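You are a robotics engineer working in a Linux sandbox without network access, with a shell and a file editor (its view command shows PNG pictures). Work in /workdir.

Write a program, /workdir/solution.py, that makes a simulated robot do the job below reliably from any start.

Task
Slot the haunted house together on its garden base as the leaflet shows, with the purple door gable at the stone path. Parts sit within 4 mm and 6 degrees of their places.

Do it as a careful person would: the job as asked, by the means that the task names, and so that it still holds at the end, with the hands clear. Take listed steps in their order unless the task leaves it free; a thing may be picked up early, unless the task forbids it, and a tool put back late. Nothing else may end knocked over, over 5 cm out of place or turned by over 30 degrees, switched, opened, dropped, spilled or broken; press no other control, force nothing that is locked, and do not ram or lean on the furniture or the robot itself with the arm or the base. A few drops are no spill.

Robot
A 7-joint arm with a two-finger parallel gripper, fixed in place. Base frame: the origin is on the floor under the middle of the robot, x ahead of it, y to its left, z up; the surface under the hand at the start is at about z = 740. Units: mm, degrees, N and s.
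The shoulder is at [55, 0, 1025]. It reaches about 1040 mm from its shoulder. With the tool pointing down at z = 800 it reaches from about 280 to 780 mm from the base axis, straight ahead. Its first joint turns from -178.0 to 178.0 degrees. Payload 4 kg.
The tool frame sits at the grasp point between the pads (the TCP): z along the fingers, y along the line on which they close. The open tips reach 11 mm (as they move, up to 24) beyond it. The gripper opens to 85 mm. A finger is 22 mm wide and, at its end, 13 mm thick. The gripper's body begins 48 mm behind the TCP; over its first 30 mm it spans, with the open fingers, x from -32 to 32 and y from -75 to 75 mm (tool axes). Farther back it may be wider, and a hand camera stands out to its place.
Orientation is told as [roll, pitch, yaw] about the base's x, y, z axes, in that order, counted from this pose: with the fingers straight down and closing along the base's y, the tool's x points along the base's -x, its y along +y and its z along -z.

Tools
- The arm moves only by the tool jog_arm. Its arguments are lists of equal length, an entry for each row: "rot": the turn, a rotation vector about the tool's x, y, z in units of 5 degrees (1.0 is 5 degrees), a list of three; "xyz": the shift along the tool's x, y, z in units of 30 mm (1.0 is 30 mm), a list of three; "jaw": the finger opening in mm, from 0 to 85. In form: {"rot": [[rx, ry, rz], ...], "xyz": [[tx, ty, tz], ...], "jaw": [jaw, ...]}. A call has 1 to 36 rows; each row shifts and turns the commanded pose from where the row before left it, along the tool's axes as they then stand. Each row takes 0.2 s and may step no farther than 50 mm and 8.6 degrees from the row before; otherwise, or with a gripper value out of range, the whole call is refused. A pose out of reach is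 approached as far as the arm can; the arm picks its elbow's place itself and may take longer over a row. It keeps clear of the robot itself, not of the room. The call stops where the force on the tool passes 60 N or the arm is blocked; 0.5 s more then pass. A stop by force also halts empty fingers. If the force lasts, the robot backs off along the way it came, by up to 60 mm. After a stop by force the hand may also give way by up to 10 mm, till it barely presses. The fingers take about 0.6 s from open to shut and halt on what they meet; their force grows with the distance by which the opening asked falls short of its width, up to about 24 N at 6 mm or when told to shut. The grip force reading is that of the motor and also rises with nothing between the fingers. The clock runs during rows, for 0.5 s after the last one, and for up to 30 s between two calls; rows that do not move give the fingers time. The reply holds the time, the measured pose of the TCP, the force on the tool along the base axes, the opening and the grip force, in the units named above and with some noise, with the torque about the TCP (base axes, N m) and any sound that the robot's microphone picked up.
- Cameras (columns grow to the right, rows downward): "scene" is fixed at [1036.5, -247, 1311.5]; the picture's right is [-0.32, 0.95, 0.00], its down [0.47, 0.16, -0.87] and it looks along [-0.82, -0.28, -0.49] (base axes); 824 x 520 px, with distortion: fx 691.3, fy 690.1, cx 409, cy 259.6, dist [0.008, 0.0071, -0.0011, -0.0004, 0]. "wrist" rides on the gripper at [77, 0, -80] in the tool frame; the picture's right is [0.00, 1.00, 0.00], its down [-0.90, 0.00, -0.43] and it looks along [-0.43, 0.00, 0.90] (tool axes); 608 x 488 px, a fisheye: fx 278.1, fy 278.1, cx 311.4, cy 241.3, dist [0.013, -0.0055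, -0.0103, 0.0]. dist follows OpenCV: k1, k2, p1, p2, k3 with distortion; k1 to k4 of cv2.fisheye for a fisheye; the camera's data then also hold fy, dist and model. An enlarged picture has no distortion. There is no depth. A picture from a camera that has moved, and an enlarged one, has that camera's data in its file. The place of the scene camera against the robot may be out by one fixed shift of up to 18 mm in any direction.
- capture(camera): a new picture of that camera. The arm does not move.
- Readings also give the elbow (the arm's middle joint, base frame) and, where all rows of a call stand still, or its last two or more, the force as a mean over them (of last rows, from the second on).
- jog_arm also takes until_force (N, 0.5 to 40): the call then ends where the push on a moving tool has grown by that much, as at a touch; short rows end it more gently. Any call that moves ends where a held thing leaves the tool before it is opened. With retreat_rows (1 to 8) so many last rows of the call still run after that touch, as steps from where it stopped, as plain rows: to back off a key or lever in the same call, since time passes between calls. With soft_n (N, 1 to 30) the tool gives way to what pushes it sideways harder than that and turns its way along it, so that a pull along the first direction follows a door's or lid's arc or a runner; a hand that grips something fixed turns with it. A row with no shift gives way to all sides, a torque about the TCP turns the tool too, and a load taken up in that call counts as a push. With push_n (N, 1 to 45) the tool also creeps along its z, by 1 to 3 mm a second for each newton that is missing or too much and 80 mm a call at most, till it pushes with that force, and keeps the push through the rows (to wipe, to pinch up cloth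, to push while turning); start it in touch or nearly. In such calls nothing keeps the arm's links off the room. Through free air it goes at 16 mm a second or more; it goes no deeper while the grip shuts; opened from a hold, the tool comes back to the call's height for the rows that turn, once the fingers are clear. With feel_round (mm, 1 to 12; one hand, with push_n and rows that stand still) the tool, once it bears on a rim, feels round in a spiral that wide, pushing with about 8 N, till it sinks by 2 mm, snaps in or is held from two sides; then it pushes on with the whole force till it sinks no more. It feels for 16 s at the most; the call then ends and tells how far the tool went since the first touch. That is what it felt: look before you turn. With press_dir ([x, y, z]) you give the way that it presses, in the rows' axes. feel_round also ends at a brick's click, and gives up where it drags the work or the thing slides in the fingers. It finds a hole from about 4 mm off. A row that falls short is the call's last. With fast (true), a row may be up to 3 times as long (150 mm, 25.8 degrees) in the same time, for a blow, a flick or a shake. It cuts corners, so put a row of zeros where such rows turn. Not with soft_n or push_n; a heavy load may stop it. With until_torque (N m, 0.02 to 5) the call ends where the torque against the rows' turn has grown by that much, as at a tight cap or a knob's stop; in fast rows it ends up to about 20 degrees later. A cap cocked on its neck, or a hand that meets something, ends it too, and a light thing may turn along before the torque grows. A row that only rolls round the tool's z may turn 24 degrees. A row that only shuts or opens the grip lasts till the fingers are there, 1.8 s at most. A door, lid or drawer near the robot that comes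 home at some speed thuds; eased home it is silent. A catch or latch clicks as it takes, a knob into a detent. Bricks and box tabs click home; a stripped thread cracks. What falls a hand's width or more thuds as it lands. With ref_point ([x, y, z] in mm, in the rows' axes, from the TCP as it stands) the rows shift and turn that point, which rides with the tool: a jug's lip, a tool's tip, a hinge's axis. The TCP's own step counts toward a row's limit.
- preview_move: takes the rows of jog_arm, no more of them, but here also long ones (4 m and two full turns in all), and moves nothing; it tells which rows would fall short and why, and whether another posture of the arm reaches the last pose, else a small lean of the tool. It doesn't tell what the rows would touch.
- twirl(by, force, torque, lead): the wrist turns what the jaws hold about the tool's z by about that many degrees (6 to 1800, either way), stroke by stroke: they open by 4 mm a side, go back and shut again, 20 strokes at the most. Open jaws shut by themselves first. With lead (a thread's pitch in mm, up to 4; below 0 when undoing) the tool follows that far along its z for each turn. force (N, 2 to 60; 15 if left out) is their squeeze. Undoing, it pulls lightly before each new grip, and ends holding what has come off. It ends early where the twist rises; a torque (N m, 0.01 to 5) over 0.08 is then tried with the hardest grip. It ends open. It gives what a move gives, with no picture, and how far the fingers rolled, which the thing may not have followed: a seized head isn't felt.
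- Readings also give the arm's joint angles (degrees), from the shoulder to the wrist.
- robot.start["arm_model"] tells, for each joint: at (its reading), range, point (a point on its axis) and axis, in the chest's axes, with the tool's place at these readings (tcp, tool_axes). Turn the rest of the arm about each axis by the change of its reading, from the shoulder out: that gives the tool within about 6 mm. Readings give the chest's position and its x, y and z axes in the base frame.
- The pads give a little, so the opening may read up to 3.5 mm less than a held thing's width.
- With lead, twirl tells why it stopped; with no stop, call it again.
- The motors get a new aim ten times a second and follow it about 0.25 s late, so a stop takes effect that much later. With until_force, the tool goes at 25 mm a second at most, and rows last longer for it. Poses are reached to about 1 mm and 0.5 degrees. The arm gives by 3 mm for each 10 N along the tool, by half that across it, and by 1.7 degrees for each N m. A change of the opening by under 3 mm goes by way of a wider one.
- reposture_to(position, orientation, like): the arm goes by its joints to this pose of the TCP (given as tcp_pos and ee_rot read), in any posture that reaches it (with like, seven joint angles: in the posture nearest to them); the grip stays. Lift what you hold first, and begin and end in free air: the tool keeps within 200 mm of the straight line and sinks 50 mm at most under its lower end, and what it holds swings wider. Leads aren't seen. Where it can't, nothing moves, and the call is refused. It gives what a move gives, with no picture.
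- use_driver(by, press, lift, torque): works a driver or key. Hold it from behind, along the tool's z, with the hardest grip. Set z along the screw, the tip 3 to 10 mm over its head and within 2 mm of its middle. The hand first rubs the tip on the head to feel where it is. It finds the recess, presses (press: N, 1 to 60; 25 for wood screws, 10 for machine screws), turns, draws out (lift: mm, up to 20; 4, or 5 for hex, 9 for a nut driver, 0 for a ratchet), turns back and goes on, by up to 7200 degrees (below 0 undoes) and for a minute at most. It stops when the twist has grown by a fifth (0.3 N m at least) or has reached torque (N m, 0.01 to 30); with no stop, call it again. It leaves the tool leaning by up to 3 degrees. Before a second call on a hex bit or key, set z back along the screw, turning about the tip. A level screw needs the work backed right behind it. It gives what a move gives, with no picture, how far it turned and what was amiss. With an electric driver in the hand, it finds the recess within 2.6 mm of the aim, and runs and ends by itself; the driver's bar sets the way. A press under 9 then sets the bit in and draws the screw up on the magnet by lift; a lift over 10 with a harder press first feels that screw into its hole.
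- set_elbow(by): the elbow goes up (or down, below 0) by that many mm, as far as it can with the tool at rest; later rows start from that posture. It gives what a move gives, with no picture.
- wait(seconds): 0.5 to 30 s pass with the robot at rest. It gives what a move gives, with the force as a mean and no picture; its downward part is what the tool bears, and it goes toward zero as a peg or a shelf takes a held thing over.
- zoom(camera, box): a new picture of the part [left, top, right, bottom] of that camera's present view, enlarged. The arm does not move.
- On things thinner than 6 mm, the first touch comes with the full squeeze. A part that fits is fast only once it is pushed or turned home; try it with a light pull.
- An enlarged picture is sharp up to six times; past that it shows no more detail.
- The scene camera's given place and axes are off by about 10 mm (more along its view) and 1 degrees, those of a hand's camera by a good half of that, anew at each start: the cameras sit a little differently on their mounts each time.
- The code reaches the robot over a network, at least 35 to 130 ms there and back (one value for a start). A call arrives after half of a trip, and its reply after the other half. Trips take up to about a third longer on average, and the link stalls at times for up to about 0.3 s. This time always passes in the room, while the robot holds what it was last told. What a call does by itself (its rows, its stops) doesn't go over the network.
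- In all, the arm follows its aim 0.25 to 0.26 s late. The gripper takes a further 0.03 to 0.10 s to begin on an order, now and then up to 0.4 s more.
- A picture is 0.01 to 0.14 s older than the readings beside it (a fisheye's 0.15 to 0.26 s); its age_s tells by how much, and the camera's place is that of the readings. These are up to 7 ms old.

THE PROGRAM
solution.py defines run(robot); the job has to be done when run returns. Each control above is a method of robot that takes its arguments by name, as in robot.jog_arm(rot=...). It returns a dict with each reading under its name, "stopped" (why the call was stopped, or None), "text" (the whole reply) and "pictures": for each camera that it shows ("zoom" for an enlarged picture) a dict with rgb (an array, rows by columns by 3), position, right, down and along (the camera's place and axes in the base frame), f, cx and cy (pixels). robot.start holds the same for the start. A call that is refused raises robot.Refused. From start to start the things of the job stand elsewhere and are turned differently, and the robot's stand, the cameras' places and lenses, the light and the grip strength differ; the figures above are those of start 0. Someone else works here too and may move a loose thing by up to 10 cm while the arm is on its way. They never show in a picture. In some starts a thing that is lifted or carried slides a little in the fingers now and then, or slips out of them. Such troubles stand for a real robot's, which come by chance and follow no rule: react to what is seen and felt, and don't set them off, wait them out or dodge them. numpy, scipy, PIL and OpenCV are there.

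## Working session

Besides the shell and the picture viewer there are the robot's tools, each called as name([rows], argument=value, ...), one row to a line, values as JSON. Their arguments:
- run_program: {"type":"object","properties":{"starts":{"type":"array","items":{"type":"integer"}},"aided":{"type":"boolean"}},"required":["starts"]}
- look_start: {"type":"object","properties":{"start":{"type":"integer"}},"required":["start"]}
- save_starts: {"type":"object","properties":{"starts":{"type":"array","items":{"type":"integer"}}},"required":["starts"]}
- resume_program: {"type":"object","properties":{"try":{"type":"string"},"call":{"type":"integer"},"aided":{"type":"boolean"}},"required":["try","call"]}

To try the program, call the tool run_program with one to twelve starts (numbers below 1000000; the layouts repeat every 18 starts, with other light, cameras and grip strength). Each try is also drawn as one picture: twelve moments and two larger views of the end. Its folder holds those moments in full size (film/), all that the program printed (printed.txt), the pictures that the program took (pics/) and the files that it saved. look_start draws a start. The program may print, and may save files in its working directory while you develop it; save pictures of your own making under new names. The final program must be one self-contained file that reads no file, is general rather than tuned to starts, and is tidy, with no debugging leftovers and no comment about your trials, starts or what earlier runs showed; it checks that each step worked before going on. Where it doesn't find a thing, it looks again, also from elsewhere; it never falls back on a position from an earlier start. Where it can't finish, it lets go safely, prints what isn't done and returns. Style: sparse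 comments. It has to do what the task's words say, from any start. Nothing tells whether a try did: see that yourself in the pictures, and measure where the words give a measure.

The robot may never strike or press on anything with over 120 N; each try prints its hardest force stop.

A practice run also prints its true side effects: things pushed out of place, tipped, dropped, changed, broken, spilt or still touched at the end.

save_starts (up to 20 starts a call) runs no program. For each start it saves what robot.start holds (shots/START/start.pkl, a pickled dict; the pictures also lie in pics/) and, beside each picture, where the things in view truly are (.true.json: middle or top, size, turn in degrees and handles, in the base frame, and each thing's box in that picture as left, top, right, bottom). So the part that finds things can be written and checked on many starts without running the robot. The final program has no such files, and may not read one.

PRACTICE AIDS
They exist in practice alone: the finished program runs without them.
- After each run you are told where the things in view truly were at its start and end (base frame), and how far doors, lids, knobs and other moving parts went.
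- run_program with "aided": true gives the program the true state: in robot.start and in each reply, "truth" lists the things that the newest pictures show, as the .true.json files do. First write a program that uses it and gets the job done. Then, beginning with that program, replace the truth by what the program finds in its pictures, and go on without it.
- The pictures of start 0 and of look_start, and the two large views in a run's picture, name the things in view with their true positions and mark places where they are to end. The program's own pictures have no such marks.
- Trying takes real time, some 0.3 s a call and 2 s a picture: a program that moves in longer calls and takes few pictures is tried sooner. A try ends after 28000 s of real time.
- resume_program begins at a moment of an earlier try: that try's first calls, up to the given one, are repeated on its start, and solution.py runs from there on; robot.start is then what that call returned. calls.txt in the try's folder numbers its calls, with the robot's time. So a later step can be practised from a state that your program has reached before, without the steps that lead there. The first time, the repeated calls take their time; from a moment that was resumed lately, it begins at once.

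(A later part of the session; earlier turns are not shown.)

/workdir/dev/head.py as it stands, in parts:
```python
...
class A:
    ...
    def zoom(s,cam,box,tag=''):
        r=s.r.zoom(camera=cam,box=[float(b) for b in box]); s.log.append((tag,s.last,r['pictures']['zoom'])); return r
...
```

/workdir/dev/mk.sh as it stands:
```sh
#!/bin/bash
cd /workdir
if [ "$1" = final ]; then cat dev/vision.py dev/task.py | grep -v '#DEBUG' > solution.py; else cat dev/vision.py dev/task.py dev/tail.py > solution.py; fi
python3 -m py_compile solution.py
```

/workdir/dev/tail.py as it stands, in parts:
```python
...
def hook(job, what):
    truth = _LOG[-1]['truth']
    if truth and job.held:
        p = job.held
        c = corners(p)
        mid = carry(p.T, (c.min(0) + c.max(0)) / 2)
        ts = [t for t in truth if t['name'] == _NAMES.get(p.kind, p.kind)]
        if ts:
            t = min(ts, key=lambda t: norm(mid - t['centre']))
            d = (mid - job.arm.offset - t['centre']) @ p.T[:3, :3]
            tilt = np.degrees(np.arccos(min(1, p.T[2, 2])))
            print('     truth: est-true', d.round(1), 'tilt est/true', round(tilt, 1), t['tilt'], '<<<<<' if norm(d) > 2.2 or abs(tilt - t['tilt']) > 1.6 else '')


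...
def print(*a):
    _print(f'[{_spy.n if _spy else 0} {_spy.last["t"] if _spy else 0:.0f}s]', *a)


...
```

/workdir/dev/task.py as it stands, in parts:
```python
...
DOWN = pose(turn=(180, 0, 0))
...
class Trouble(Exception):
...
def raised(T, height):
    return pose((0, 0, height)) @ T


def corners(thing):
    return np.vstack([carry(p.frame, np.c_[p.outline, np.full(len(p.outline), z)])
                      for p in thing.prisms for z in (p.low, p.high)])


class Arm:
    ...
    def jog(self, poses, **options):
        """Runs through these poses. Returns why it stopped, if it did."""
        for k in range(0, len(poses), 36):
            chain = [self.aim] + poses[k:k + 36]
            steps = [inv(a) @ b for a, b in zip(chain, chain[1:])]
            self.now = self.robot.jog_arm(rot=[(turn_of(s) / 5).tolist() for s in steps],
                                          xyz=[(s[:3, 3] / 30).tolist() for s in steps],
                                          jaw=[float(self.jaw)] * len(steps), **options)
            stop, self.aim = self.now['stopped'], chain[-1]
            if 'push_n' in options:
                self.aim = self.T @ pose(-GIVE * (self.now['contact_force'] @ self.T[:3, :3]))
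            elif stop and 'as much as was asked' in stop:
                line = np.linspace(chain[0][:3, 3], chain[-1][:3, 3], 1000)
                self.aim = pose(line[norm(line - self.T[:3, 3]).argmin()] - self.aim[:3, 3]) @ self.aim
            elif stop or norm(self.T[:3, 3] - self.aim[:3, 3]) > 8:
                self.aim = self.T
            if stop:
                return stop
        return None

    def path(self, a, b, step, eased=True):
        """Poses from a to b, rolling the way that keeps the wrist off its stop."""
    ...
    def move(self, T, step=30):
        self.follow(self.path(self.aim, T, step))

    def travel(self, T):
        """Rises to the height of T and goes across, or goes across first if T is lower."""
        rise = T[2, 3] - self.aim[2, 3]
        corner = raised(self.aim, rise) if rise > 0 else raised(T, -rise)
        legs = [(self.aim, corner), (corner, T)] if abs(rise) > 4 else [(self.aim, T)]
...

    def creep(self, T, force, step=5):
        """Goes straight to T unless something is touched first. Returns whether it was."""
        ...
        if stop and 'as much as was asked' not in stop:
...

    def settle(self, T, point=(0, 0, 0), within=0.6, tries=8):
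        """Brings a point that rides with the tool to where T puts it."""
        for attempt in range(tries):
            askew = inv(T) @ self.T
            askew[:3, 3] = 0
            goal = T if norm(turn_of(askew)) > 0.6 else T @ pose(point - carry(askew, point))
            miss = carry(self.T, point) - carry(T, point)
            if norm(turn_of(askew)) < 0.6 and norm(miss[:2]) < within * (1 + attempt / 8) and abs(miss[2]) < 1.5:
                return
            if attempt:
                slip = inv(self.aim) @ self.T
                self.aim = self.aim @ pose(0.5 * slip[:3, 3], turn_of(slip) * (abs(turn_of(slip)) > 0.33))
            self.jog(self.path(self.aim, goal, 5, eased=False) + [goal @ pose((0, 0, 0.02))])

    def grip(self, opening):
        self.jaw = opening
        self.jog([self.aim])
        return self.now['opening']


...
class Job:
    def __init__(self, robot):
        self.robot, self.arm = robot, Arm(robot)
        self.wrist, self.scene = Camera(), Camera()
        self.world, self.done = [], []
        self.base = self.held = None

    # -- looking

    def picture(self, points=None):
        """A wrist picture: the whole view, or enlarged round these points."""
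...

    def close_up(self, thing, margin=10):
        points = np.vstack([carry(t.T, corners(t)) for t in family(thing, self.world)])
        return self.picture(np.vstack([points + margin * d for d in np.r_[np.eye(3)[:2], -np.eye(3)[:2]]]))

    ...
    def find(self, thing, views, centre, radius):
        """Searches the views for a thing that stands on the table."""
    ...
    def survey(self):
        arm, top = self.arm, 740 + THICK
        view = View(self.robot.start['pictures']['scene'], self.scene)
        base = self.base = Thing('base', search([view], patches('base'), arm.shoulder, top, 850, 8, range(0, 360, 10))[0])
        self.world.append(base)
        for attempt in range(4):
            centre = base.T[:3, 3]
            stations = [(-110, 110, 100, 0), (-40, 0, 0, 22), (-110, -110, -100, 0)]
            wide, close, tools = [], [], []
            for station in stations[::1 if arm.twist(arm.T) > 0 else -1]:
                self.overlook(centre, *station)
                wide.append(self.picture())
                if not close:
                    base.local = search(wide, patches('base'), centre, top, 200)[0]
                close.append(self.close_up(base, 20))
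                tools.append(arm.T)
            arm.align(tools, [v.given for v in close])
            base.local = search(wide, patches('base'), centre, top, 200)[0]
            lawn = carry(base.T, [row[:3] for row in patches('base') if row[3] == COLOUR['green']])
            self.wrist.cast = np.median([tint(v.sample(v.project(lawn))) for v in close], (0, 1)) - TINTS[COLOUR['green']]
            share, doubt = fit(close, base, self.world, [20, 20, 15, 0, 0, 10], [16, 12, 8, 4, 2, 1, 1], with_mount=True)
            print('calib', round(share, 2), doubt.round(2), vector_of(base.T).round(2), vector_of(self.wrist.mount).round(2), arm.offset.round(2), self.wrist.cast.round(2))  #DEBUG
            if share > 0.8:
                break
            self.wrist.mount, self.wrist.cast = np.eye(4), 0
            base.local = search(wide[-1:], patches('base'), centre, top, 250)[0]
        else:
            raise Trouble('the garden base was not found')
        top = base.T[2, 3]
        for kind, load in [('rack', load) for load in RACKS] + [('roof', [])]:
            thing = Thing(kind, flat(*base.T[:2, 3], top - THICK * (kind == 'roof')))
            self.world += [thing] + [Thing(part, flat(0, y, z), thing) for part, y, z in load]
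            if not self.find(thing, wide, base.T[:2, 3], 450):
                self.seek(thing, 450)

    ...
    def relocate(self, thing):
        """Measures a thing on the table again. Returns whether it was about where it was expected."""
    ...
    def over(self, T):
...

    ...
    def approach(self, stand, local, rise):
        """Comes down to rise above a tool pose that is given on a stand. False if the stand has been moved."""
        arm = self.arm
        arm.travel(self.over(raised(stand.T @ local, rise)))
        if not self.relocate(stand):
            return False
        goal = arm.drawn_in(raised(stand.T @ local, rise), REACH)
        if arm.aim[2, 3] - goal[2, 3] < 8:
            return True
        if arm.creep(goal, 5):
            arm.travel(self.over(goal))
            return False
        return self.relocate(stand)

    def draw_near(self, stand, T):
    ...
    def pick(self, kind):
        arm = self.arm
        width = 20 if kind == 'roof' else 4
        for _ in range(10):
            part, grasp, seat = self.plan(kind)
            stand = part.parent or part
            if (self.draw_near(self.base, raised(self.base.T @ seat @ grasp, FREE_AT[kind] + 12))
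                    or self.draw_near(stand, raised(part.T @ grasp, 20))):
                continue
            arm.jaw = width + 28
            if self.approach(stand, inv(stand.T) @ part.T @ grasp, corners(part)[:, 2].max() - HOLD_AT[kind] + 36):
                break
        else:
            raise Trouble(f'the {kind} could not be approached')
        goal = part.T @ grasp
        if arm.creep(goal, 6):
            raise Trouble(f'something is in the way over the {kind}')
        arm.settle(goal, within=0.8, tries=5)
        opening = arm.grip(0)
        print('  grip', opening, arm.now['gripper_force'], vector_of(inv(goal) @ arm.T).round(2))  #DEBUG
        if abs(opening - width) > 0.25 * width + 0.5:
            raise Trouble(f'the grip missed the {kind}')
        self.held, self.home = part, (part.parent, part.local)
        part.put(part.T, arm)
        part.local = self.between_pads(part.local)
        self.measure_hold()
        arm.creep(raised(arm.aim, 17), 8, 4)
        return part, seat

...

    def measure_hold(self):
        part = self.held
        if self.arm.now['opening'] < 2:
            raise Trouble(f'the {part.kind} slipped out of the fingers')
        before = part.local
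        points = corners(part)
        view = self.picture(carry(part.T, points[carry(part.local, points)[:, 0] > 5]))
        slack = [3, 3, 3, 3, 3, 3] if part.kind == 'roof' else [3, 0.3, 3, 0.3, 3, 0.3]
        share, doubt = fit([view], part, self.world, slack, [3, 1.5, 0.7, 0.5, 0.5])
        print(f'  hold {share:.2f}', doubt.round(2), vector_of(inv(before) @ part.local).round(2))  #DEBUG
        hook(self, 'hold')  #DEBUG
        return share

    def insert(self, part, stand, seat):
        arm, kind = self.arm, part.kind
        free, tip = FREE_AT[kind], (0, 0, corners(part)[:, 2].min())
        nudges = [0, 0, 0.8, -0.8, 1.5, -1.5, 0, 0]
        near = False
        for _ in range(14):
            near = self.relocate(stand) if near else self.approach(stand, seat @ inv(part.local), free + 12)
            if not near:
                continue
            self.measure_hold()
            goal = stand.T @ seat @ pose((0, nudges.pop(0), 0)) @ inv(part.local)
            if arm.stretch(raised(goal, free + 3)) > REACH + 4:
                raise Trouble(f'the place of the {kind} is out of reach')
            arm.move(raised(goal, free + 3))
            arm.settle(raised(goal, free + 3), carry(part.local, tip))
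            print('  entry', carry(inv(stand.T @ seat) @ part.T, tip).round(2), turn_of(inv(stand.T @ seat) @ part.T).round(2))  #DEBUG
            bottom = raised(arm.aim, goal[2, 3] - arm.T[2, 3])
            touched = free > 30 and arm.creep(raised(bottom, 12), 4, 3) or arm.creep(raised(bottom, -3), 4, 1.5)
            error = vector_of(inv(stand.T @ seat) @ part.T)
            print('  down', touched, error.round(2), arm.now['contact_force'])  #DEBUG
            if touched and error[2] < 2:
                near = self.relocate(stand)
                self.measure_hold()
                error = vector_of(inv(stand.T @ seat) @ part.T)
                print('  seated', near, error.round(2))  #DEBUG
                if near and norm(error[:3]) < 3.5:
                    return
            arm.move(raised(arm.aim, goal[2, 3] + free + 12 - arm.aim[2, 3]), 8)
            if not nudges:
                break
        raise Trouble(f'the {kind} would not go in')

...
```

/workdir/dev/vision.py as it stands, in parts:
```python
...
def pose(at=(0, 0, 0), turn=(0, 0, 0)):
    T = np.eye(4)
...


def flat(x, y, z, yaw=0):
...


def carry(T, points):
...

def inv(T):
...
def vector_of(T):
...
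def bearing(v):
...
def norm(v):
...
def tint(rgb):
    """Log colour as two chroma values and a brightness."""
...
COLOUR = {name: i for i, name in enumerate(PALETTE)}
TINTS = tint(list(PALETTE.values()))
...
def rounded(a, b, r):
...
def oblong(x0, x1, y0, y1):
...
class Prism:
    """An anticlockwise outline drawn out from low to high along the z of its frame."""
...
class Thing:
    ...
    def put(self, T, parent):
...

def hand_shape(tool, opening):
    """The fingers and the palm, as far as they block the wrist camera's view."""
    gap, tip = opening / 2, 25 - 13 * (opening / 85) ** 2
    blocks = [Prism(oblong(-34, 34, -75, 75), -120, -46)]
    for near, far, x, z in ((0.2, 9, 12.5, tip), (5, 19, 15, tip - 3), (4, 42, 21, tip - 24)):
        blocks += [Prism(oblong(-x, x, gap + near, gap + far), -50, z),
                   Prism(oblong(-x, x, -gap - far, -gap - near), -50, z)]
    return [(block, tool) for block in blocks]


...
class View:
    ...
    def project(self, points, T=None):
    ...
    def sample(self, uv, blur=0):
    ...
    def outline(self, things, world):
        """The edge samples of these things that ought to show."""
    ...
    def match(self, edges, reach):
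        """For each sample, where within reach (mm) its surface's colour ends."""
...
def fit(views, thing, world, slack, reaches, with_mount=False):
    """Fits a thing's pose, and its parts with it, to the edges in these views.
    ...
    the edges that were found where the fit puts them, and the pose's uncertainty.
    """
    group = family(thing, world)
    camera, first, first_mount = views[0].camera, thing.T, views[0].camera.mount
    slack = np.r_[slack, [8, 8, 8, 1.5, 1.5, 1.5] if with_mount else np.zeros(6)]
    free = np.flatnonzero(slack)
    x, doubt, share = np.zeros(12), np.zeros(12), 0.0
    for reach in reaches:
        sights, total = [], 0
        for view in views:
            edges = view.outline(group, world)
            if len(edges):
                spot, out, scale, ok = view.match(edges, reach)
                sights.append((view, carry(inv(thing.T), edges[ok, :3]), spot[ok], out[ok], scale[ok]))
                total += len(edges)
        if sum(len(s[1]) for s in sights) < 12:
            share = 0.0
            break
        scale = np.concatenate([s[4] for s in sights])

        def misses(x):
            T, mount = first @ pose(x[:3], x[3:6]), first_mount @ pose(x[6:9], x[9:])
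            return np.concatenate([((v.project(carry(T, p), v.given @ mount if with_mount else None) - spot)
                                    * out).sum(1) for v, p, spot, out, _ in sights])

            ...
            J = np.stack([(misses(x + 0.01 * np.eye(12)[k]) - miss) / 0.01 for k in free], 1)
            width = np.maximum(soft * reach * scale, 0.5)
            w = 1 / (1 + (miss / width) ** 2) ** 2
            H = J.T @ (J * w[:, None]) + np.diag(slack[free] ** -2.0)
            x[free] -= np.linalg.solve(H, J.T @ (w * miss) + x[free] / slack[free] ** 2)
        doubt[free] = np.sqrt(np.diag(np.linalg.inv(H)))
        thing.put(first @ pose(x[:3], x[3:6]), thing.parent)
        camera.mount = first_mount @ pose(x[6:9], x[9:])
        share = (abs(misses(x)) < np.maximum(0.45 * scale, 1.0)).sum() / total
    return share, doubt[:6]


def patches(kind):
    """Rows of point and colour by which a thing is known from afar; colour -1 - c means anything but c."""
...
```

```bash
cd /workdir && python3 - <<'E'
s=open('dev/vision.py').read()
old=s[s.index("        sights, total = [], 0"):s.index("        if sum(len(s[1])")]
new='''        sights = []
        for view in views:
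            edges = view.outline(group, world)
            if len(edges):
                spot, out, scale, ok = view.match(edges, reach)
                sights.append((view, carry(inv(thing.T), edges[ok, :3]), spot[ok], out[ok], scale[ok], len(edges)))
'''
s=s.replace(old,new)
s=s.replace("for v, p, spot, out, _ in sights])","for v, p, spot, out, *_ in sights])")
s=s.replace("        share = (abs(misses(x)) < np.maximum(0.45 * scale, 1.0)).sum() / total\n",
"        weight = np.concatenate([np.full(len(s[1]), 1 / s[5] / len(sights)) for s in sights])\n        share = weight[abs(misses(x)) < np.maximum(0.45 * scale, 1.0)].sum()\n")
s=s.replace('''def hand_shape(tool, opening):
    """The fingers and the palm, as far as they block the wrist camera's view."""
    gap, tip = opening / 2, 25 - 13 * (opening / 85) ** 2
    blocks = [Prism(oblong(-34, 34, -75, 75), -120, -46)]
''','''def hand_shape(tool, opening, whole=False):
    """The fingers and the palm, or the whole hand with its camera, as blocks that hide things."""
    gap, tip = opening / 2, 25 - 13 * (opening / 85) ** 2
    blocks = [Prism(oblong(-34, 34, -75, 75), -120, -46)]
    if whole:
        blocks += [Prism(rounded(50, 50, 45), -350, -100), Prism(oblong(0, 100, -48, 48), -125, -68)]
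''')
open('dev/vision.py','w').write(s)

s=open('dev/task.py').read()
s=s.replace('''    def close_up(self''','''    def side_view(self, points):
        """An enlarged picture of the base and these points from the scene camera, aligned on the base."""
        base, whole = self.base, View(self.robot.start['pictures']['scene'], self.scene)
        uv = whole.project(np.vstack([points, carry(base.T, corners(base))]))
        half = whole.size / 2 * np.clip((np.ptp(uv, axis=0) + 30) / whole.size, 1 / 6, 1).max()
        middle = np.clip((uv.min(0) + uv.max(0)) / 2, half, whole.size - half)
        reply = self.robot.zoom(camera='scene', box=[int(v) for v in (*(middle - half), *(middle + half))])
        view = View(reply['pictures']['zoom'], self.scene, hand_shape(self.arm.T, self.arm.now['opening'], True))
        if not self.aligned:
            known, self.scene.mount = base.T, np.eye(4)
            self.scene.cast = self.cast_on_lawn([view])
            if self.find(base, [view], known[:2, 3], 45):
                self.scene.mount = inv(view.given) @ known @ inv(base.T) @ view.given
            base.local = known
        share = fit([view], base, self.world, np.zeros(6), [1.5] if self.aligned else [3, 2, 1.5, 1], with_mount=True)[0]
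        print(f'  scene {share:.2f}', vector_of(self.scene.mount).round(1))  #DEBUG
        self.aligned = share > 0.5
        return [view] if self.aligned else []

    def cast_on_lawn(self, views):
        lawn = carry(self.base.T, [row[:3] for row in patches('base') if row[3] == COLOUR['green']])
        return np.median([tint(v.sample(v.project(lawn))) for v in views], (0, 1)) - TINTS[COLOUR['green']]

    def close_up(self''')
s=s.replace("""            lawn = carry(base.T, [row[:3] for row in patches('base') if row[3] == COLOUR['green']])
            self.wrist.cast = np.median([tint(v.sample(v.project(lawn))) for v in close], (0, 1)) - TINTS[COLOUR['green']]
""","""            self.wrist.cast = self.cast_on_lawn(close)
""")
s=s.replace("        self.base = self.held = None\n","        self.base = self.held = None\n        self.aligned = False\n")
s=s.replace("""        top = base.T[2, 3]
        for kind, load""","""        top = base.T[2, 3]
        self.side_view(np.empty((0, 3)))
        for kind, load""")
s=s.replace("""        self.world.append(base)
        for attempt""","""        self.world.append(base)
        arm.straighten()
        for attempt""")
s=s.replace('''    def grip(self, opening):''','''    def straighten(self):
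        """Leaves a posture with the shoulder thrown back or the elbow swung out."""
        joints = self.now['joint angles']
        if joints[1] < 0 or abs(joints[2]) > 50:
            way = bearing(self.T[:3, 3] - self.shoulder)
            T = flat(*self.shoulder[:2], 1080, way) @ flat(420, 0, 0) @ DOWN
            turn = Rotation.from_matrix(T[:3, :3] @ np.diag([-1, 1, -1])).as_euler('xyz', degrees=True)
            try:
                self.now = self.robot.reposture_to(position=T[:3, 3].tolist(), orientation=turn.tolist(),
                                                   like=[float(way), 15, 0, 85, 0, 80, 0])
                self.aim = self.T
            except self.robot.Refused as refusal:
                print('Keeping the first posture:', refusal)

    def grip(self, opening):''')
old=s[s.index("    def measure_hold(self):"):s.index("    def insert(self")]
new='''    def measure_hold(self, moved=True):
        """Measures where the part is in the fingers, allowing for a slide since the last look."""
        part = self.held
        if self.arm.now['opening'] < 2:
            raise Trouble(f'the {part.kind} slipped out of the fingers')
        before, points = part.T, corners(part)
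        seen = carry(before, points[carry(part.local, points)[:, 0] > 5])
        views = [self.picture(np.vstack([seen, seen - (0, 0, 15)]))] + (self.side_view(carry(before, points)) if moved else [])
        slack = [3] * 6 if part.kind == 'roof' else [0.5, 0.3, 3, 0.3, 1, 0.3] if moved else [1, 0.3, 0.05, 0.3, 0.2, 0.3]
        fits = []
        for drop in (0, 5.5, 11, 16, 21, 26, 31) if moved else (0,):
            part.put(raised(before, -drop), self.arm)
            share, doubt = fit(views, part, self.world, slack, [2.5, 1.2, 0.7, 0.5])
            fits.append((share - 0.02 * (drop > 0), part.local))
        share, part.local = max(fits, key=lambda f: f[0])
        print(f'  hold {share:.2f}', np.round([f[0] for f in fits], 2), vector_of(inv(before) @ part.T).round(2))  #DEBUG
        hook(self, 'hold')  #DEBUG
        return share

'''
s=s.replace(old,new)
s=s.replace("""        self.measure_hold()
        arm.creep(raised(arm.aim, 17), 8, 4)""","""        self.measure_hold(moved=False)
        arm.creep(raised(arm.aim, 17), 8, 4)""")
s=s.replace("""            self.jog(self.path(self.aim, goal, 5, eased=False) + [goal @ pose((0, 0, 0.02))])
""","""            if self.jog(self.path(self.aim, goal, 5, eased=False) + [goal @ pose((0, 0, 0.02))], until_force=5):
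                return
""")
s=s.replace("""            arm.move(raised(goal, free + 3))
            arm.settle(raised(goal, free + 3), carry(part.local, tip))
""","""            if not arm.creep(raised(goal, free + 3), 4):
                arm.settle(raised(goal, free + 3), carry(part.local, tip))
""")
s=s.replace("arm.creep(raised(bottom, -3), 4, 1.5)","arm.creep(raised(bottom, -7), 4, 1.5)")
s=s.replace("            if touched and error[2] < 2:\n","            if touched:\n")
s=s.replace("if near and norm(error[:3]) < 3.5:","if near and norm(error[:2]) < 3 and error[2] < 4.5:")
s=s.replace("""        if arm.creep(goal, 5):
            arm.travel(self.over(goal))
            return False
        return self.relocate(stand)
""","""        if arm.creep(goal, 5):
            arm.move(raised(arm.aim, 15), 8)
        return self.relocate(stand)
""")
s=s.replace("""            stop, self.aim = self.now['stopped'], chain[-1]
""","""            stop, self.aim = self.now['stopped'], chain[-1]
            if not stop and 'out of reach' in self.now['text']:
                stop = 'at the limit of its reach'
""")
open('dev/task.py','w').write(s)
s=open('dev/tail.py').read()
s=s.replace("""            print('     truth: est-true'""","""            if d[2] > 4 or d[2] < -4:
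                p.put(raised(p.T, -d[2]), job.arm)
            print('     truth: est-true'""")
open('dev/tail.py','w').write(s)
E
dev/mk.sh; python3 - <<'E'
import pickle
L=pickle.load(open('/workdir/runs/011_start9/log.pkl','rb'))
print(L[0]['text'])
E
```

```text
t: 2.5
tcp_pos: [436.2, -225.8, 1030.6]
ee_rot: [-0.1, -0.1, 24.4]
contact_force: [-0.6, 0.1, -0.5]
ft_torque: [-0.02, 0.04, 0.01]
opening: 85.4
gripper_force: 0.0
joint angles: [109.4, -67.8, 60.8, 88.0, 66.0, 117.6, 175.2]
elbow: [196.3, -362.6, 1189.6]
out of reach, approached as far as the arm can: row 8 (row 8: joint 6, 7 at its end (1 is at the shoulder); short by 16.0 mm and 2.0 degrees)
joints allow a turn about the tool's z of: [360.0, 0.0]
chest position: [-0.0, -0.1, 1024.8]
chest axes: [[1.0, -0.0001, 0.0], [0.0001, 1.0, 0.0], [0.0, 0.0, 1.0]]
```

run_program(starts=[9,1,2,3,4,5,6,8,11,12,13,14], aided=true)

```text
start 9: the program ran to its end; ended at 368 s after 248 calls; force stops 0; side effects: none; picture: runs/012_start9/film.png
truly, at the start (base frame, mm): garden base middle [574.0, -363.0, 748.0], turned -133.0 degrees; door gable middle [718.0, -223.0, 811.0], turned -154.0 degrees; window gable middle [466.0, -530.0, 811.0], turned -136.0 degrees; bare tree middle [414.0, -476.0, 796.0], turned -136.0 degrees; ghost middle [651.0, -89.0, 778.0], turned -154.0 degrees; house side middle [685.0, -156.0, 779.0], turned -154.0 degrees; house side middle [362.0, -422.0, 779.0], turned -136.0 degrees; house roof middle [441.0, -245.0, 789.0], turned -67.0 degrees; slotted block middle [685.0, -156.0, 748.0], turned -154.0 degrees; tea light middle [767.0, 60.0, 759.0], turned 45.0 degrees
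truly, at the end (base frame, mm): garden base middle [575.0, -360.0, 748.0], turned -133.0 degrees; door gable middle [580.0, -326.0, 811.0], turned -132.0 degrees; window gable middle [636.0, -377.0, 811.0], turned -132.0 degrees; bare tree middle [552.0, -430.0, 796.0], turned -133.0 degrees; ghost middle [500.0, -372.0, 778.0], turned -132.0 degrees; house side middle [580.0, -382.0, 791.0], turned 138.0 degrees; house side middle [636.0, -320.0, 791.0], turned -42.0 degrees; house roof middle [608.0, -351.0, 860.0], turned 48.0 degrees; slotted block middle [414.0, -476.0, 748.0], turned -136.0 degrees; slotted block middle [686.0, -158.0, 748.0], turned -154.0 degrees
.14 0.08] [-0.26 -0.    0.52 -0.16  0.11  0.41]
[207 302s] plan tree cost 9 lean 0 stretch 602 663 twist -83 -91
[209 310s]   relocate rack 0.79 [-0.38  0.9   0.    0.    0.    0.13]
[211 313s]   relocate rack 0.66 [-0.15 -0.59  0.    0.    0.   -0.06]
[216 321s]   grip 4.2 24.7 [-0.3   0.21 -0.16  0.2  -0.2  -0.16]
[217 321s]   hold 0.66 [0.66] [ 0.76  0.06  0.02  0.61 -0.91  0.07]
[217 321s]      truth: est-true [ 0.4 -0.6  0.8] tilt est/true 1.2 0 
[220 327s]   relocate base 0.66 [ 0.51 -0.03  0.    0.    0.    0.04]
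[222 334s]   relocate base 0.80 [-0.65 -0.91  0.    0.    0.    0.05]
[224 334s]   scene 0.42 [-13.5  -2.5  17.2  -0.5   0.6   0.4]
[224 334s]   hold 0.68 [0.68 0.38 0.25 0.17 0.29 0.39 0.35] [ 0.33 -0.21  0.72 -0.17 -0.26 -0.02]
[224 334s]      truth: est-true [ 0.5 -0.7  0.3] tilt est/true 0.2 1 
[228 340s]   entry [-0.19 -0.37  3.82] [ 0.04 -0.17 -0.  ]
[229 342s]   down True [-0.01  0.26  8.22  0.04 -0.27  0.1 ] [-0.7, -0.7, 0.3]
[230 342s]   relocate base 0.83 [-1.31 -0.22  0.    0.    0.    0.09]
[232 342s] find base 0.15 0.05 [ 563.9 -403.5  756.8   -0.    -0.  -129.2]
[232 342s]   scene 0.00 [-1.6  1.2 -3.3  0.1  0.1  0.1]
[232 342s]   hold 0.73 [0.73 0.45 0.29 0.27 0.3  0.34 0.4 ] [0.16 0.05 1.13 0.02 0.61 0.18]
[232 342s]      truth: est-true [ 1.5 -0.5  2.2] tilt est/true 0.3 1 <<<<<
[232 342s]   seated True [1.5  0.43 9.36 0.06 0.34 0.19]
[234 346s]   relocate base 0.82 [ 0.2  -0.07  0.    0.    0.    0.  ]
[236 346s] find base 0.15 0.04 [ 563.8 -403.6  756.8   -0.    -0.  -129.2]
[236 346s]   scene 0.00 [-0.5 -0.1  0.2  0.   0.   0.3]
[236 346s]   hold 0.71 [0.71 0.49 0.26 0.31 0.35 0.41 0.43] [-0.17 -0.42 -1.59 -0.05 -0.5  -0.13]
[236 346s]      truth: est-true [ 1.  -0.1  0.9] tilt est/true 0.1 1 
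[238 350s]   entry [-0.54 -0.14  3.27] [ 0.01 -0.06  0.05]
[239 354s]   down True [-0.39 -0.5   0.37  0.01 -0.16  0.05] [0.0, -0.6, 0.5]
[240 354s]   relocate base 0.84 [-1.74 -0.43  0.    0.    0.    0.1 ]
[242 354s] find base 0.15 0.04 [ 563.5 -398.8  756.8   -0.    -0.  -126.9]
[242 354s]   scene 0.01 [ 0.5 -0.8  2.5 -0.1 -0.   0.3]
[242 354s]   hold 0.70 [0.7  0.53 0.27 0.3  0.34 0.35 0.44] [0.4  0.24 1.05 0.05 0.15 0.14]
[242 354s]      truth: est-true [ 0.7 -0.5  2.2] tilt est/true 0.1 1 <<<<<
[242 354s]   seated True [ 1.79  0.05  1.41  0.06 -0.01  0.09]
[246 362s]   relocate base 0.63 [0.33 0.65 0.   0.   0.   0.12]
[247 362s]   check 0.82 [0.11 0.07 0.28 0.04 0.05 0.06] [ 1.   -0.52  1.85  0.1  -0.51 -0.4 ]
real 700 cpu 56

start 1: the program ran to its end; ended at 348 s after 217 calls; force stops 0; side effects: none; picture: runs/012_start1/film.png
truly, at the start (base frame, mm): garden base middle [378.0, -553.0, 748.0], turned 79.0 degrees; door gable middle [588.0, -523.0, 811.0], turned -179.0 degrees; window gable middle [164.0, -615.0, 811.0], turned 164.0 degrees; bare tree middle [185.0, -542.0, 796.0], turned 164.0 degrees; ghost middle [584.0, -373.0, 778.0], turned -179.0 degrees; house side middle [586.0, -448.0, 779.0], turned -179.0 degrees; house side middle [205.0, -470.0, 779.0], turned 164.0 degrees; house roof middle [289.0, -323.0, 789.0], turned -9.0 degrees; slotted block middle [185.0, -542.0, 748.0], turned 164.0 degrees; short leg middle [-154.0, -581.0, 775.0], turned 0.0 degrees; short leg middle [-154.0, -627.0, 775.0], turned 0.0 degrees; long leg middle [-146.0, -673.0, 777.0], turned 0.0 degrees; leg block middle [-150.0, -650.0, 751.0], turned 180.0 degrees; long leg middle [-146.0, -719.0, 777.0], turned 0.0 degrees
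truly, at the end (base frame, mm): garden base middle [378.0, -552.0, 748.0], turned 80.0 degrees; door gable middle [393.0, -583.0, 811.0], turned 79.0 degrees; window gable middle [318.0, -570.0, 811.0], turned 80.0 degrees; bare tree middle [361.0, -480.0, 796.0], turned 80.0 degrees; ghost middle [436.0, -502.0, 778.0], turned 80.0 degrees; house side middle [363.0, -535.0, 791.0], turned 170.0 degrees; house side middle [348.0, -618.0, 791.0], turned 170.0 degrees; house roof middle [356.0, -576.0, 860.0], turned -100.0 degrees; slotted block middle [186.0, -541.0, 748.0], turned 164.0 degrees; slotted block middle [586.0, -448.0, 748.0], turned -179.0 degrees
st-true [ 0.6  0.5 -0.2] tilt est/true 0.2 0 
[168 260s]   relocate base 0.77 [ 0.17 -0.47  0.    0.    0.    0.09]
[170 268s]   relocate base 0.76 [-0.37  0.2   0.    0.    0.   -0.06]
[172 268s]   scene 0.94 [ 6.1 11.  16.2 -0.1  0.6  0.1]
[172 268s]   hold 0.68 [0.68 0.38 0.31 0.23 0.26 0.27 0.24] [-1.53 -0.13  1.63  0.    1.6   0.11]
[172 268s]      truth: est-true [-0.9  0.4  0.5] tilt est/true 2.0 0 <<<<<
[177 275s]   entry [0.45 0.26 3.21] [0.02 0.29 0.08]
[178 278s]   down True [0.61 0.35 1.81 0.12 0.29 0.07] [-0.7, 0.3, -0.1]
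[179 278s]   relocate base 0.69 [1.63 0.08 0.   0.   0.   0.05]
[181 278s]   scene 0.93 [ 3.4 12.9 16.5 -0.   0.8  0.2]
[181 278s]   hold 0.70 [0.7  0.44 0.39 0.28 0.26 0.25 0.28] [ 0.09  0.1  -0.78  0.02  0.15 -0.02]
[181 278s]      truth: est-true [-0.2 -0.   0.9] tilt est/true 0.5 1 
[181 278s]   seated True [-0.98  0.33  1.04  0.14  0.44 -0.01]
[185 286s]   relocate base 0.88 [-0.08 -0.26  0.    0.    0.    0.23]
[186 286s]   check 0.79 [0.12 0.1  0.41 0.08 0.12 0.08] [-0.09  0.37  0.21  0.04  0.23  0.07]
[186 286s] plan tree cost 13 lean 0 stretch 566 576 twist -119 138
[188 291s]   relocate rack 0.83 [ 0.04 -0.06  0.    0.    0.   -0.13]
[190 295s]   relocate rack 0.63 [-0.17 -0.3   0.    0.    0.   -0.1 ]
[194 302s]   grip 3.9 23.6 [ 0.38  0.59 -0.81 -0.1   0.2  -0.06]
[195 302s]   hold 0.76 [0.76] [ 1.01  0.22  0.    0.53 -0.7   0.05]
[195 302s]      truth: est-true [ 1.1 -0.5  0.1] tilt est/true 0.8 0 
[199 316s]   relocate base 0.70 [ 0.14  0.59  0.    0.    0.   -0.29]
[201 323s]   relocate base 0.66 [ 0.   -0.57  0.    0.    0.    0.09]
[203 323s]   scene 0.79 [ 9.  13.3 17.6 -0.   0.4  0.2]
[203 323s]   hold 0.52 [0.52 0.35 0.26 0.3  0.27 0.35 0.37] [ 0.02 -0.37  0.45 -0.39 -0.03 -0.  ]
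[203 323s]      truth: est-true [ 0.1 -0.3  0.6] tilt est/true 0.4 1 
[207 330s]   entry [0.63 0.2  2.84] [-0.06 -0.23 -0.14]
[208 333s]   down True [ 0.83  0.45  0.44 -0.16 -0.23 -0.14] [0.8, 0.5, 0.0]
[209 333s]   relocate base 0.72 [-0.03  0.04  0.    0.    0.    0.16]
[211 333s]   scene 0.78 [11.5 13.4 17.9 -0.   0.3  0.1]
[211 333s]   hold 0.50 [0.5  0.45 0.37 0.31 0.31 0.33 0.3 ] [ 0.1   0.21  0.06  0.1  -0.24  0.03]
[211 333s]      truth: est-true [ 0.3 -0.7  0.6] tilt est/true 0.5 0 
[211 333s]   seated True [ 1.04  0.42  0.5  -0.06 -0.47 -0.26]
[215 341s]   relocate base 0.79 [ 0.07  0.78  0.    0.    0.   -0.14]
[216 341s]   check 0.96 [0.09 0.07 0.24 0.04 0.05 0.07] [ 0.51  0.65  1.26  0.35 -0.29  0.14]
real 656 cpu 46

start 2: the program ran to its end; ended at 405 s after 280 calls; force stops 0; side effects: none; picture: runs/012_start2/film.png
truly, at the start (base frame, mm): garden base middle [276.0, -571.0, 748.0], turned 5.0 degrees; door gable middle [480.0, -515.0, 811.0], turned 166.0 degrees; window gable middle [64.0, -661.0, 811.0], turned -176.0 degrees; bare tree middle [59.0, -587.0, 796.0], turned -176.0 degrees; ghost middle [515.0, -369.0, 778.0], turned 166.0 degrees; house side middle [498.0, -442.0, 779.0], turned 166.0 degrees; house side middle [53.0, -512.0, 779.0], turned -176.0 degrees; house roof middle [220.0, -356.0, 789.0], turned 117.0 degrees; slotted block middle [59.0, -587.0, 748.0], turned -176.0 degrees
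truly, at the end (base frame, mm): garden base middle [276.0, -571.0, 748.0], turned 5.0 degrees; door gable middle [250.0, -594.0, 811.0], turned 6.0 degrees; window gable middle [243.0, -518.0, 811.0], turned 5.0 degrees; bare tree middle [341.0, -535.0, 796.0], turned 5.0 degrees; ghost middle [340.0, -614.0, 778.0], turned 6.0 degrees; house side middle [205.0, -560.0, 791.0], turned 95.0 degrees; house side middle [289.0, -552.0, 791.0], turned -84.0 degrees; house roof middle [247.0, -557.0, 860.0], turned -175.0 degrees; slotted block middle [57.0, -581.0, 748.0], turned -177.0 degrees; slotted block middle [497.0, -448.0, 748.0], turned 166.0 degrees; leaflet middle [250.0, -833.0, 873.0], turned -179.0 degrees
0.5]
[238 334s]   hold 0.71 [0.71 0.53 0.49 0.37 0.42 0.47 0.5 ] [ 0.38  0.49  0.07 -0.09 -0.07 -0.09]
[238 334s]      truth: est-true [0.4 2.2 0.1] tilt est/true 0.2 0 <<<<<
[242 340s]   entry [0.34 0.46 3.17] [ 0.11 -0.22 -0.11]
[243 343s]   down True [-0.42  0.3   0.07  0.11 -0.22 -0.11] [0.3, 0.0, 0.5]
[244 343s]   relocate base 0.58 [-0.26  0.79  0.    0.    0.   -0.29]
[246 343s] find base 0.32 0.24 [ 249.6 -572.9  755.7    0.     0.     5.3]
[246 343s]   scene 0.15 [-7.2 -3.8 -7.4 -0.2  0.4  0.2]
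[246 343s]   hold 0.73 [0.73 0.53 0.47 0.4  0.38 0.33 0.46] [-0.78 -0.4   2.05  0.03  0.52  0.03]
[246 343s]      truth: est-true [-1.1  1.2  2.1] tilt est/true 0.3 0 <<<<<
[246 343s]   seated True [-0.71 -0.58  2.12  0.14  0.31  0.21]
[250 352s]   relocate base 0.84 [-0.41 -0.66  0.    0.    0.   -0.19]
[251 352s]   check 0.77 [0.12 0.1  0.37 0.08 0.14 0.08] [-0.19  0.36  0.45 -0.1   0.08  0.47]
[251 352s] plan tree cost 8 lean 0 stretch 593 612 twist -86 67
[253 355s]   relocate rack 0.82 [-0.03 -1.94  0.    0.    0.   -0.81]
[255 359s]   relocate rack 0.82 [-0.34 -0.29  0.    0.    0.   -0.  ]
[257 364s]   grip 4.0 20.9 [ 0.17 -0.48 -0.62  0.   -0.    0.13]
[258 364s]   hold 0.43 [0.43] [ 0.01 -0.21  0.    0.35  0.04 -0.09]
[258 364s]      truth: est-true [-0.2  0.   0.3] tilt est/true 0.4 0 
[262 375s]   relocate base 0.73 [-0.09 -2.77  0.    0.    0.   -0.26]
[264 382s]   relocate base 0.73 [ 0.29 -0.21  0.    0.    0.    0.22]
[266 382s] find base 0.15 0.11 [ 234.1 -545.9  755.7   -0.    -0.  -174.5]
[266 382s]   scene 0.15 [-4.9 -0.6 13.3 -0.2  0.1  0.8]
[266 382s]   hold 0.75 [0.75 0.46 0.38 0.28 0.24 0.31 0.43] [ 1.18 -1.41  0.25 -0.3  -0.53 -0.51]
[266 382s]      truth: est-true [ 0.9 -1.8  0.1] tilt est/true 0.4 0 
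[270 388s]   entry [-0.54 -0.54  3.63] [0.24 0.22 0.02]
[271 392s]   down True [ 0.55 -0.16  0.13  0.24  0.12  0.02] [0.4, 0.1, 0.2]
[272 392s]   relocate base 0.78 [-0.13 -0.01  0.    0.    0.    0.07]
[274 392s] find base 0.08 0.06 [ 232.4 -571.9  755.7    0.     0.   157.8]
[274 392s]   scene 0.00 [-0.4 -0.2 -0.3 -0.1  0.   0.4]
[274 392s]   hold 0.80 [0.8  0.45 0.28 0.32 0.48 0.43 0.64] [ 0.01  0.13 -0.47  0.2  -0.19 -0.08]
[274 392s]      truth: est-true [ 0.4 -2.1  0. ] tilt est/true 0.5 1 
[274 392s]   seated True [ 0.73 -0.1  -0.34  0.44 -0.08 -0.12]
[278 400s]   relocate base 0.72 [-0.8   0.44  0.    0.    0.   -0.12]
[279 400s]   check 0.95 [0.09 0.06 0.23 0.04 0.05 0.07] [ 0.36  0.39  1.38  0.18 -0.22  0.09]
real 837 cpu 65

start 3: the program ran to its end; ended at 386 s after 265 calls; force stops 0; side effects: none; picture: runs/012_start3/film.png
truly, at the start (base frame, mm): garden base middle [368.0, -567.0, 748.0], turned -178.0 degrees; door gable middle [568.0, -529.0, 811.0], turned -179.0 degrees; window gable middle [156.0, -523.0, 811.0], turned 179.0 degrees; bare tree middle [157.0, -448.0, 796.0], turned 179.0 degrees; ghost middle [565.0, -379.0, 778.0], turned -179.0 degrees; house side middle [566.0, -454.0, 779.0], turned -179.0 degrees; house side middle [158.0, -373.0, 779.0], turned 179.0 degrees; house roof middle [404.0, -391.0, 789.0], turned -26.0 degrees; slotted block middle [157.0, -448.0, 748.0], turned 179.0 degrees; slotted block middle [566.0, -454.0, 748.0], turned -179.0 degrees
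truly, at the end (base frame, mm): garden base middle [369.0, -568.0, 748.0], turned -178.0 degrees; door gable middle [397.0, -547.0, 811.0], turned -177.0 degrees; window gable middle [400.0, -623.0, 811.0], turned -178.0 degrees; bare tree middle [303.0, -601.0, 796.0], turned -177.0 degrees; ghost middle [308.0, -523.0, 778.0], turned -178.0 degrees; house side middle [356.0, -587.0, 791.0], turned 93.0 degrees; house side middle [440.0, -583.0, 791.0], turned 92.0 degrees; house roof middle [398.0, -586.0, 860.0], turned 2.0 degrees; slotted block middle [158.0, -447.0, 748.0], turned 179.0 degrees; slotted block middle [566.0, -455.0, 748.0], turned -179.0 degrees; leaflet middle [338.0, -833.0, 873.0], turned 167.0 degrees
0.16 0.21 0.   0.   0.   0.08]
[232 347s]   scene 0.81 [ 7.3 10.4 10.8  0.4 -0.3  0.6]
[232 347s]   hold 0.37 [0.35 0.17 0.16 0.2  0.37 0.23 0.24] [ -0.27   0.09 -28.68  -0.35  -3.01  -0.36]
[232 347s]      truth: est-true [ -0.5   0.1 -28.3] tilt est/true 1.7 0 <<<<<
[233 349s]   entry [0.36 0.35 2.89] [-0.24  0.1  -0.15]
[234 351s]   down True [ 0.37  0.1   8.19 -0.24  0.1  -0.15] [-1.0, -0.2, -0.9]
[235 351s]   relocate base 0.82 [-0.49  0.26  0.    0.    0.    0.11]
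[237 351s]   scene 0.81 [ 5.2 10.  10.5  0.4 -0.2  0.6]
[237 351s]   hold 0.83 [0.83 0.29 0.4  0.35 0.42 0.38 0.45] [ 0.05  0.27 -0.17  0.26  0.4   0.36]
[237 351s]      truth: est-true [1. 0. 0.] tilt est/true 0.5 1 
[237 351s]   seated True [ 0.97 -0.01  8.02  0.02  0.5   0.1 ]
[239 355s]   relocate base 0.84 [-0.04  0.09  0.    0.    0.    0.06]
[241 355s]   scene 0.83 [ 5.1  9.9 10.5  0.4 -0.2  0.6]
[241 355s]   hold 0.74 [0.74 0.45 0.23 0.16 0.18 0.41 0.22] [ 0.13 -0.26 -0.14 -0.08  0.14  0.04]
[241 355s]      truth: est-true [ 0.3 -0.1  0.5] tilt est/true 0.6 1 
[243 359s]   entry [-0.38  0.44  3.77] [-0.06  0.14 -0.42]
[244 360s]   down True [-0.01  1.44 11.67 -0.06  0.14 -0.42] [0.4, -0.2, 0.3]
[245 360s]   relocate base 0.81 [0.04 0.01 0.   0.   0.   0.03]
[247 360s]   scene 0.81 [ 5.3 10.  10.6  0.4 -0.2  0.6]
[247 360s]   hold 0.82 [0.82 0.42 0.26 0.14 0.32 0.35 0.45] [-0.2  -0.    0.11  0.01 -0.05  0.09]
[247 360s]      truth: est-true [ 0.4 -0.4 -0.2] tilt est/true 0.1 1 
[247 360s]   seated True [-0.24  1.39 11.78 -0.05  0.09 -0.35]
[249 363s]   relocate base 0.74 [0.21 0.14 0.   0.   0.   0.04]
[251 363s]   scene 0.81 [ 5.6 10.1 11.   0.4 -0.2  0.5]
[251 363s]   hold 0.49 [0.49 0.44 0.16 0.18 0.16 0.39 0.24] [-0.52  0.36  0.79  0.01  1.02  0.02]
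[251 363s]      truth: est-true [ 0.4 -0.3  0.4] tilt est/true 1.1 1 
[255 369s]   entry [ 0.19 -0.79  2.67] [-0.24 -0.09  0.12]
[256 373s]   down True [ 0.05 -0.74  1.07 -0.14  0.01  0.12] [0.0, -0.1, 0.2]
[257 373s]   relocate base 0.76 [-0.4  -0.27  0.    0.    0.   -0.05]
[259 373s]   scene 0.81 [ 5.7 10.  10.7  0.4 -0.2  0.6]
[259 373s]   hold 0.63 [0.63 0.45 0.38 0.48 0.42 0.28 0.45] [ 0.28 -0.06 -0.79 -0.   -0.92  0.07]
[259 373s]      truth: est-true [ 0.5 -0.3  0.3] tilt est/true 0.9 0 
[259 373s]   seated True [ 0.71 -0.47  0.28 -0.14 -0.92  0.25]
[263 380s]   relocate base 0.74 [ 0.32 -0.57  0.    0.    0.    0.02]
[264 380s]   check 0.84 [0.1  0.06 0.25 0.04 0.05 0.06] [ 0.31 -0.42  1.19 -0.16 -0.3   0.03]
real 762 cpu 55

start 4: the program ran to its end; ended at 320 s after 206 calls; force stops 0; side effects: none; picture: runs/012_start4/film.png
truly, at the start (base frame, mm): garden base middle [219.0, -609.0, 748.0], turned -172.0 degrees; door gable middle [441.0, -598.0, 811.0], turned -172.0 degrees; window gable middle [14.0, -714.0, 811.0], turned 177.0 degrees; bare tree middle [18.0, -639.0, 796.0], turned 177.0 degrees; ghost middle [421.0, -449.0, 778.0], turned -172.0 degrees; house side middle [431.0, -523.0, 779.0], turned -172.0 degrees; house side middle [22.0, -565.0, 779.0], turned 177.0 degrees; house roof middle [237.0, -435.0, 789.0], turned 18.0 degrees; slotted block middle [431.0, -523.0, 748.0], turned -172.0 degrees; slotted block middle [18.0, -639.0, 748.0], turned 177.0 degrees; tea light middle [635.0, -450.0, 759.0], turned 0.0 degrees
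truly, at the end (base frame, mm): garden base middle [221.0, -608.0, 748.0], turned -172.0 degrees; door gable middle [246.0, -585.0, 811.0], turned -172.0 degrees; window gable middle [256.0, -660.0, 811.0], turned -172.0 degrees; bare tree middle [21.0, -582.0, 758.0], turned 176.0 degrees; ghost middle [155.0, -569.0, 778.0], turned -172.0 degrees; house side middle [209.0, -628.0, 791.0], turned 98.0 degrees; house side middle [293.0, -617.0, 791.0], turned 98.0 degrees; house roof middle [251.0, -622.0, 860.0], turned 8.0 degrees; slotted block middle [17.0, -634.0, 748.0], turned 176.0 degrees; short leg middle [-304.0, -681.0, 775.0], turned 0.0 degrees; short leg middle [-304.0, -727.0, 775.0], turned 0.0 degrees; long leg middle [-296.0, -773.0, 777.0], turned 0.0 degrees; leaflet middle [275.0, -923.0, 873.0], turned -177.0 degrees; long leg middle [-296.0, -819.0, 777.0], turned 0.0 degrees; leg block middle [-300.0, -750.0, 751.0], turned 180.0 degrees
 244s]   seated True [ 0.62 -0.48 -1.   -0.32 -1.02 -0.29]
[163 251s]   relocate base 0.84 [ 1.17 -0.59  0.    0.    0.   -0.34]
[164 251s]   check 0.93 [0.05 0.07 0.11 0.05 0.05 0.05] [ 0.03 -0.36  0.07 -0.15  0.05 -0.13]
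[164 251s] plan ghost cost 11 lean 0 stretch 584 583 twist -122 -92
[166 258s]   relocate rack 0.85 [ 1.57 -1.95  0.    0.    0.   -0.63]
[168 264s]   relocate rack 0.69 [-0.39  0.22  0.    0.    0.   -0.07]
[173 270s]   grip 4.1 24.0 [-0.55  0.18 -0.44  0.2   0.    0.15]
[174 270s]   hold 0.72 [0.72] [ 0.08 -1.5   0.    0.1  -0.03 -0.48]
[174 270s]      truth: est-true [-0.1 -1.9 -0.5] tilt est/true 0.3 0 
[177 277s]   relocate base 0.78 [ 0.12 -1.82  0.    0.    0.   -0.02]
[179 285s]   relocate base 0.81 [0.35 0.12 0.   0.   0.   0.02]
[181 285s]   scene 0.16 [ 3.4 18.3 -6.   0.6  0.3  0.4]
[181 285s]   hold 0.73 [0.73 0.7  0.48 0.46 0.48 0.47 0.53] [ 0.33 -0.06 -1.48 -0.14  0.27 -0.06]
[181 285s]      truth: est-true [ 0.3 -1.7  0. ] tilt est/true 0.4 0 
[186 291s]   entry [-0.24  0.13  2.72] [ 0.17 -0.15  0.14]
[187 294s]   down True [-1.02 -0.21  0.72  0.17 -0.15  0.14] [0.0, 0.4, -0.8]
[188 294s]   relocate base 0.85 [-0.66 -0.06  0.    0.    0.   -0.15]
[190 294s] find base 0.10 0.05 [ 233.3 -648.7  755.1   -0.    -0.   -97.3]
[190 294s]   scene 0.07 [-1.7  3.9 10.6  0.2  0.2  0.9]
[190 294s]   hold 0.77 [0.77 0.61 0.5  0.5  0.47 0.56 0.4 ] [ 0.11 -0.18  1.32 -0.05  0.57 -0.15]
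[190 294s]      truth: est-true [ 0.6 -1.6  1.6] tilt est/true 0.4 0 <<<<<
[190 294s]   seated True [-0.13 -0.18  2.04  0.11  0.41  0.14]
[194 302s]   relocate base 0.79 [ 0.69 -0.29  0.    0.    0.   -0.01]
[195 302s]   check 0.78 [0.13 0.1  0.42 0.08 0.14 0.08] [-0.64 -0.09  0.55 -0.05 -0.04  0.1 ]
[195 302s] plan tree cost 9 lean 0 stretch 645 660 twist -90 -91
[197 305s]   relocate rack 0.87 [-0.09 -1.    0.    0.    0.   -0.7 ]
[199 309s]   relocate rack 0.70 [ 0.08 -0.04  0.    0.    0.   -0.02]
[203 316s]   grip 3.9 24.4 [-0.77 -0.11  1.36 -0.    0.1   0.1 ]
[204 316s]   hold 0.75 [0.75] [ 0.32 -1.43  0.02  0.16 -0.81 -0.55]
[204 316s]      truth: est-true [ 0.5 -1.2 -0.2] tilt est/true 0.8 0 
[206 320s]     !! stopped in row 9: the held thing left the tool; the commanded pose is now the measured one
[206 320s]     !! 206 stopped in row 9: the held thing left the tool; the commanded pose is now the measured one
[206 320s] Not done: the arm was stopped in row 9: the held thing left the tool; the commanded pose is now the measured one
real 619 cpu 41

start 5: the program ran to its end; ended at 317 s after 202 calls; force stops 0; side effects: none; picture: runs/012_start5/film.png
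truly, at the start (base frame, mm): garden base middle [221.0, -617.0, 748.0], turned -175.0 degrees; door gable middle [420.0, -647.0, 811.0], turned 160.0 degrees; window gable middle [16.0, -671.0, 811.0], turned -176.0 degrees; bare tree middle [11.0, -597.0, 796.0], turned -176.0 degrees; ghost middle [471.0, -506.0, 778.0], turned 160.0 degrees; house side middle [445.0, -576.0, 779.0], turned 160.0 degrees; house side middle [6.0, -522.0, 779.0], turned -176.0 degrees; house roof middle [174.0, -435.0, 789.0], turned -119.0 degrees; slotted block middle [445.0, -576.0, 748.0], turned 160.0 degrees
truly, at the end (base frame, mm): garden base middle [223.0, -618.0, 748.0], turned -175.0 degrees; door gable middle [249.0, -596.0, 811.0], turned -175.0 degrees; window gable middle [256.0, -671.0, 811.0], turned -175.0 degrees; bare tree middle [158.0, -653.0, 796.0], turned -175.0 degrees; ghost middle [159.0, -575.0, 778.0], turned -175.0 degrees; house side middle [211.0, -637.0, 791.0], turned 95.0 degrees; house side middle [294.0, -630.0, 791.0], turned -85.0 degrees; house roof middle [252.0, -633.0, 860.0], turned 5.0 degrees; slotted block middle [11.0, -596.0, 748.0], turned -176.0 degrees; slotted block middle [445.0, -576.0, 748.0], turned 160.0 degrees
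0.1  0.7]
[161 248s]   hold 0.78 [0.78 0.49 0.46 0.39 0.32 0.31 0.31] [ 0.04 -0.08  0.98  0.07  0.15  0.03]
[161 248s]      truth: est-true [ 0.1 -0.2 -1.3] tilt est/true 0.1 0 
[165 254s]   entry [-0.38  0.56  3.28] [-0.05  0.06  0.02]
[166 257s]   down True [ 0.11  0.22  0.68 -0.05  0.06  0.02] [-0.7, -1.4, 1.3]
[167 257s]   relocate base 0.73 [-0.56  0.12  0.    0.    0.   -0.09]
[169 257s] find base 0.13 0.15 [ 173.2 -652.1  755.7    0.     0.    12.1]
[169 257s]   scene 0.00 [-2.4 -2.4 -1.3 -0.1  0.3  1.3]
[169 257s]   hold 0.80 [0.8  0.53 0.56 0.49 0.42 0.26 0.39] [-0.82  0.06  0.05  0.03  0.12  0.01]
[169 257s]      truth: est-true [ 0.  -0.1 -0.3] tilt est/true 0.2 0 
[169 257s]   seated True [-0.07  0.27  0.73 -0.02  0.18  0.13]
[173 264s]   relocate base 0.84 [-1.12 -0.67  0.    0.    0.    0.21]
[174 264s]   check 0.82 [0.1  0.1  0.36 0.08 0.12 0.08] [ 1.04  0.79  0.29 -0.02  0.05  0.06]
[174 264s] plan tree cost 9 lean 0 stretch 606 667 twist -81 -93
[176 273s]   relocate rack 0.81 [ 0.62  0.23  0.    0.    0.   -0.  ]
[178 277s]   relocate rack 0.72 [-0.07 -0.06  0.    0.    0.   -0.01]
[180 281s]   grip 3.9 25.6 [-0.42  0.42 -0.64  0.2   0.    0.41]
[181 281s]   hold 0.81 [0.81] [ 0.8   0.33  0.   -0.21 -0.62  0.35]
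[181 281s]      truth: est-true [ 0.3  0.8 -0.7] tilt est/true 0.6 0 
[184 287s]   relocate base 0.63 [ 1.62  1.76  0.    0.    0.   -0.11]
[186 294s]   relocate base 0.61 [ 0.11  0.31  0.    0.    0.   -0.42]
[188 294s] find base 0.10 0.13 [ 173.1 -652.1  755.7    0.     0.    12.1]
[188 294s]   scene 0.01 [ 0.1  1.7 -2.6  0.   0.  -0.1]
[188 294s]   hold 0.78 [0.78 0.38 0.26 0.29 0.33 0.35 0.43] [0.04 0.28 0.78 0.28 0.18 0.03]
[188 294s]      truth: est-true [ 0.5  0.4 -1.3] tilt est/true 0.5 1 
[192 300s]   entry [ 0.41 -0.17  3.47] [-0.03 -0.03  0.11]
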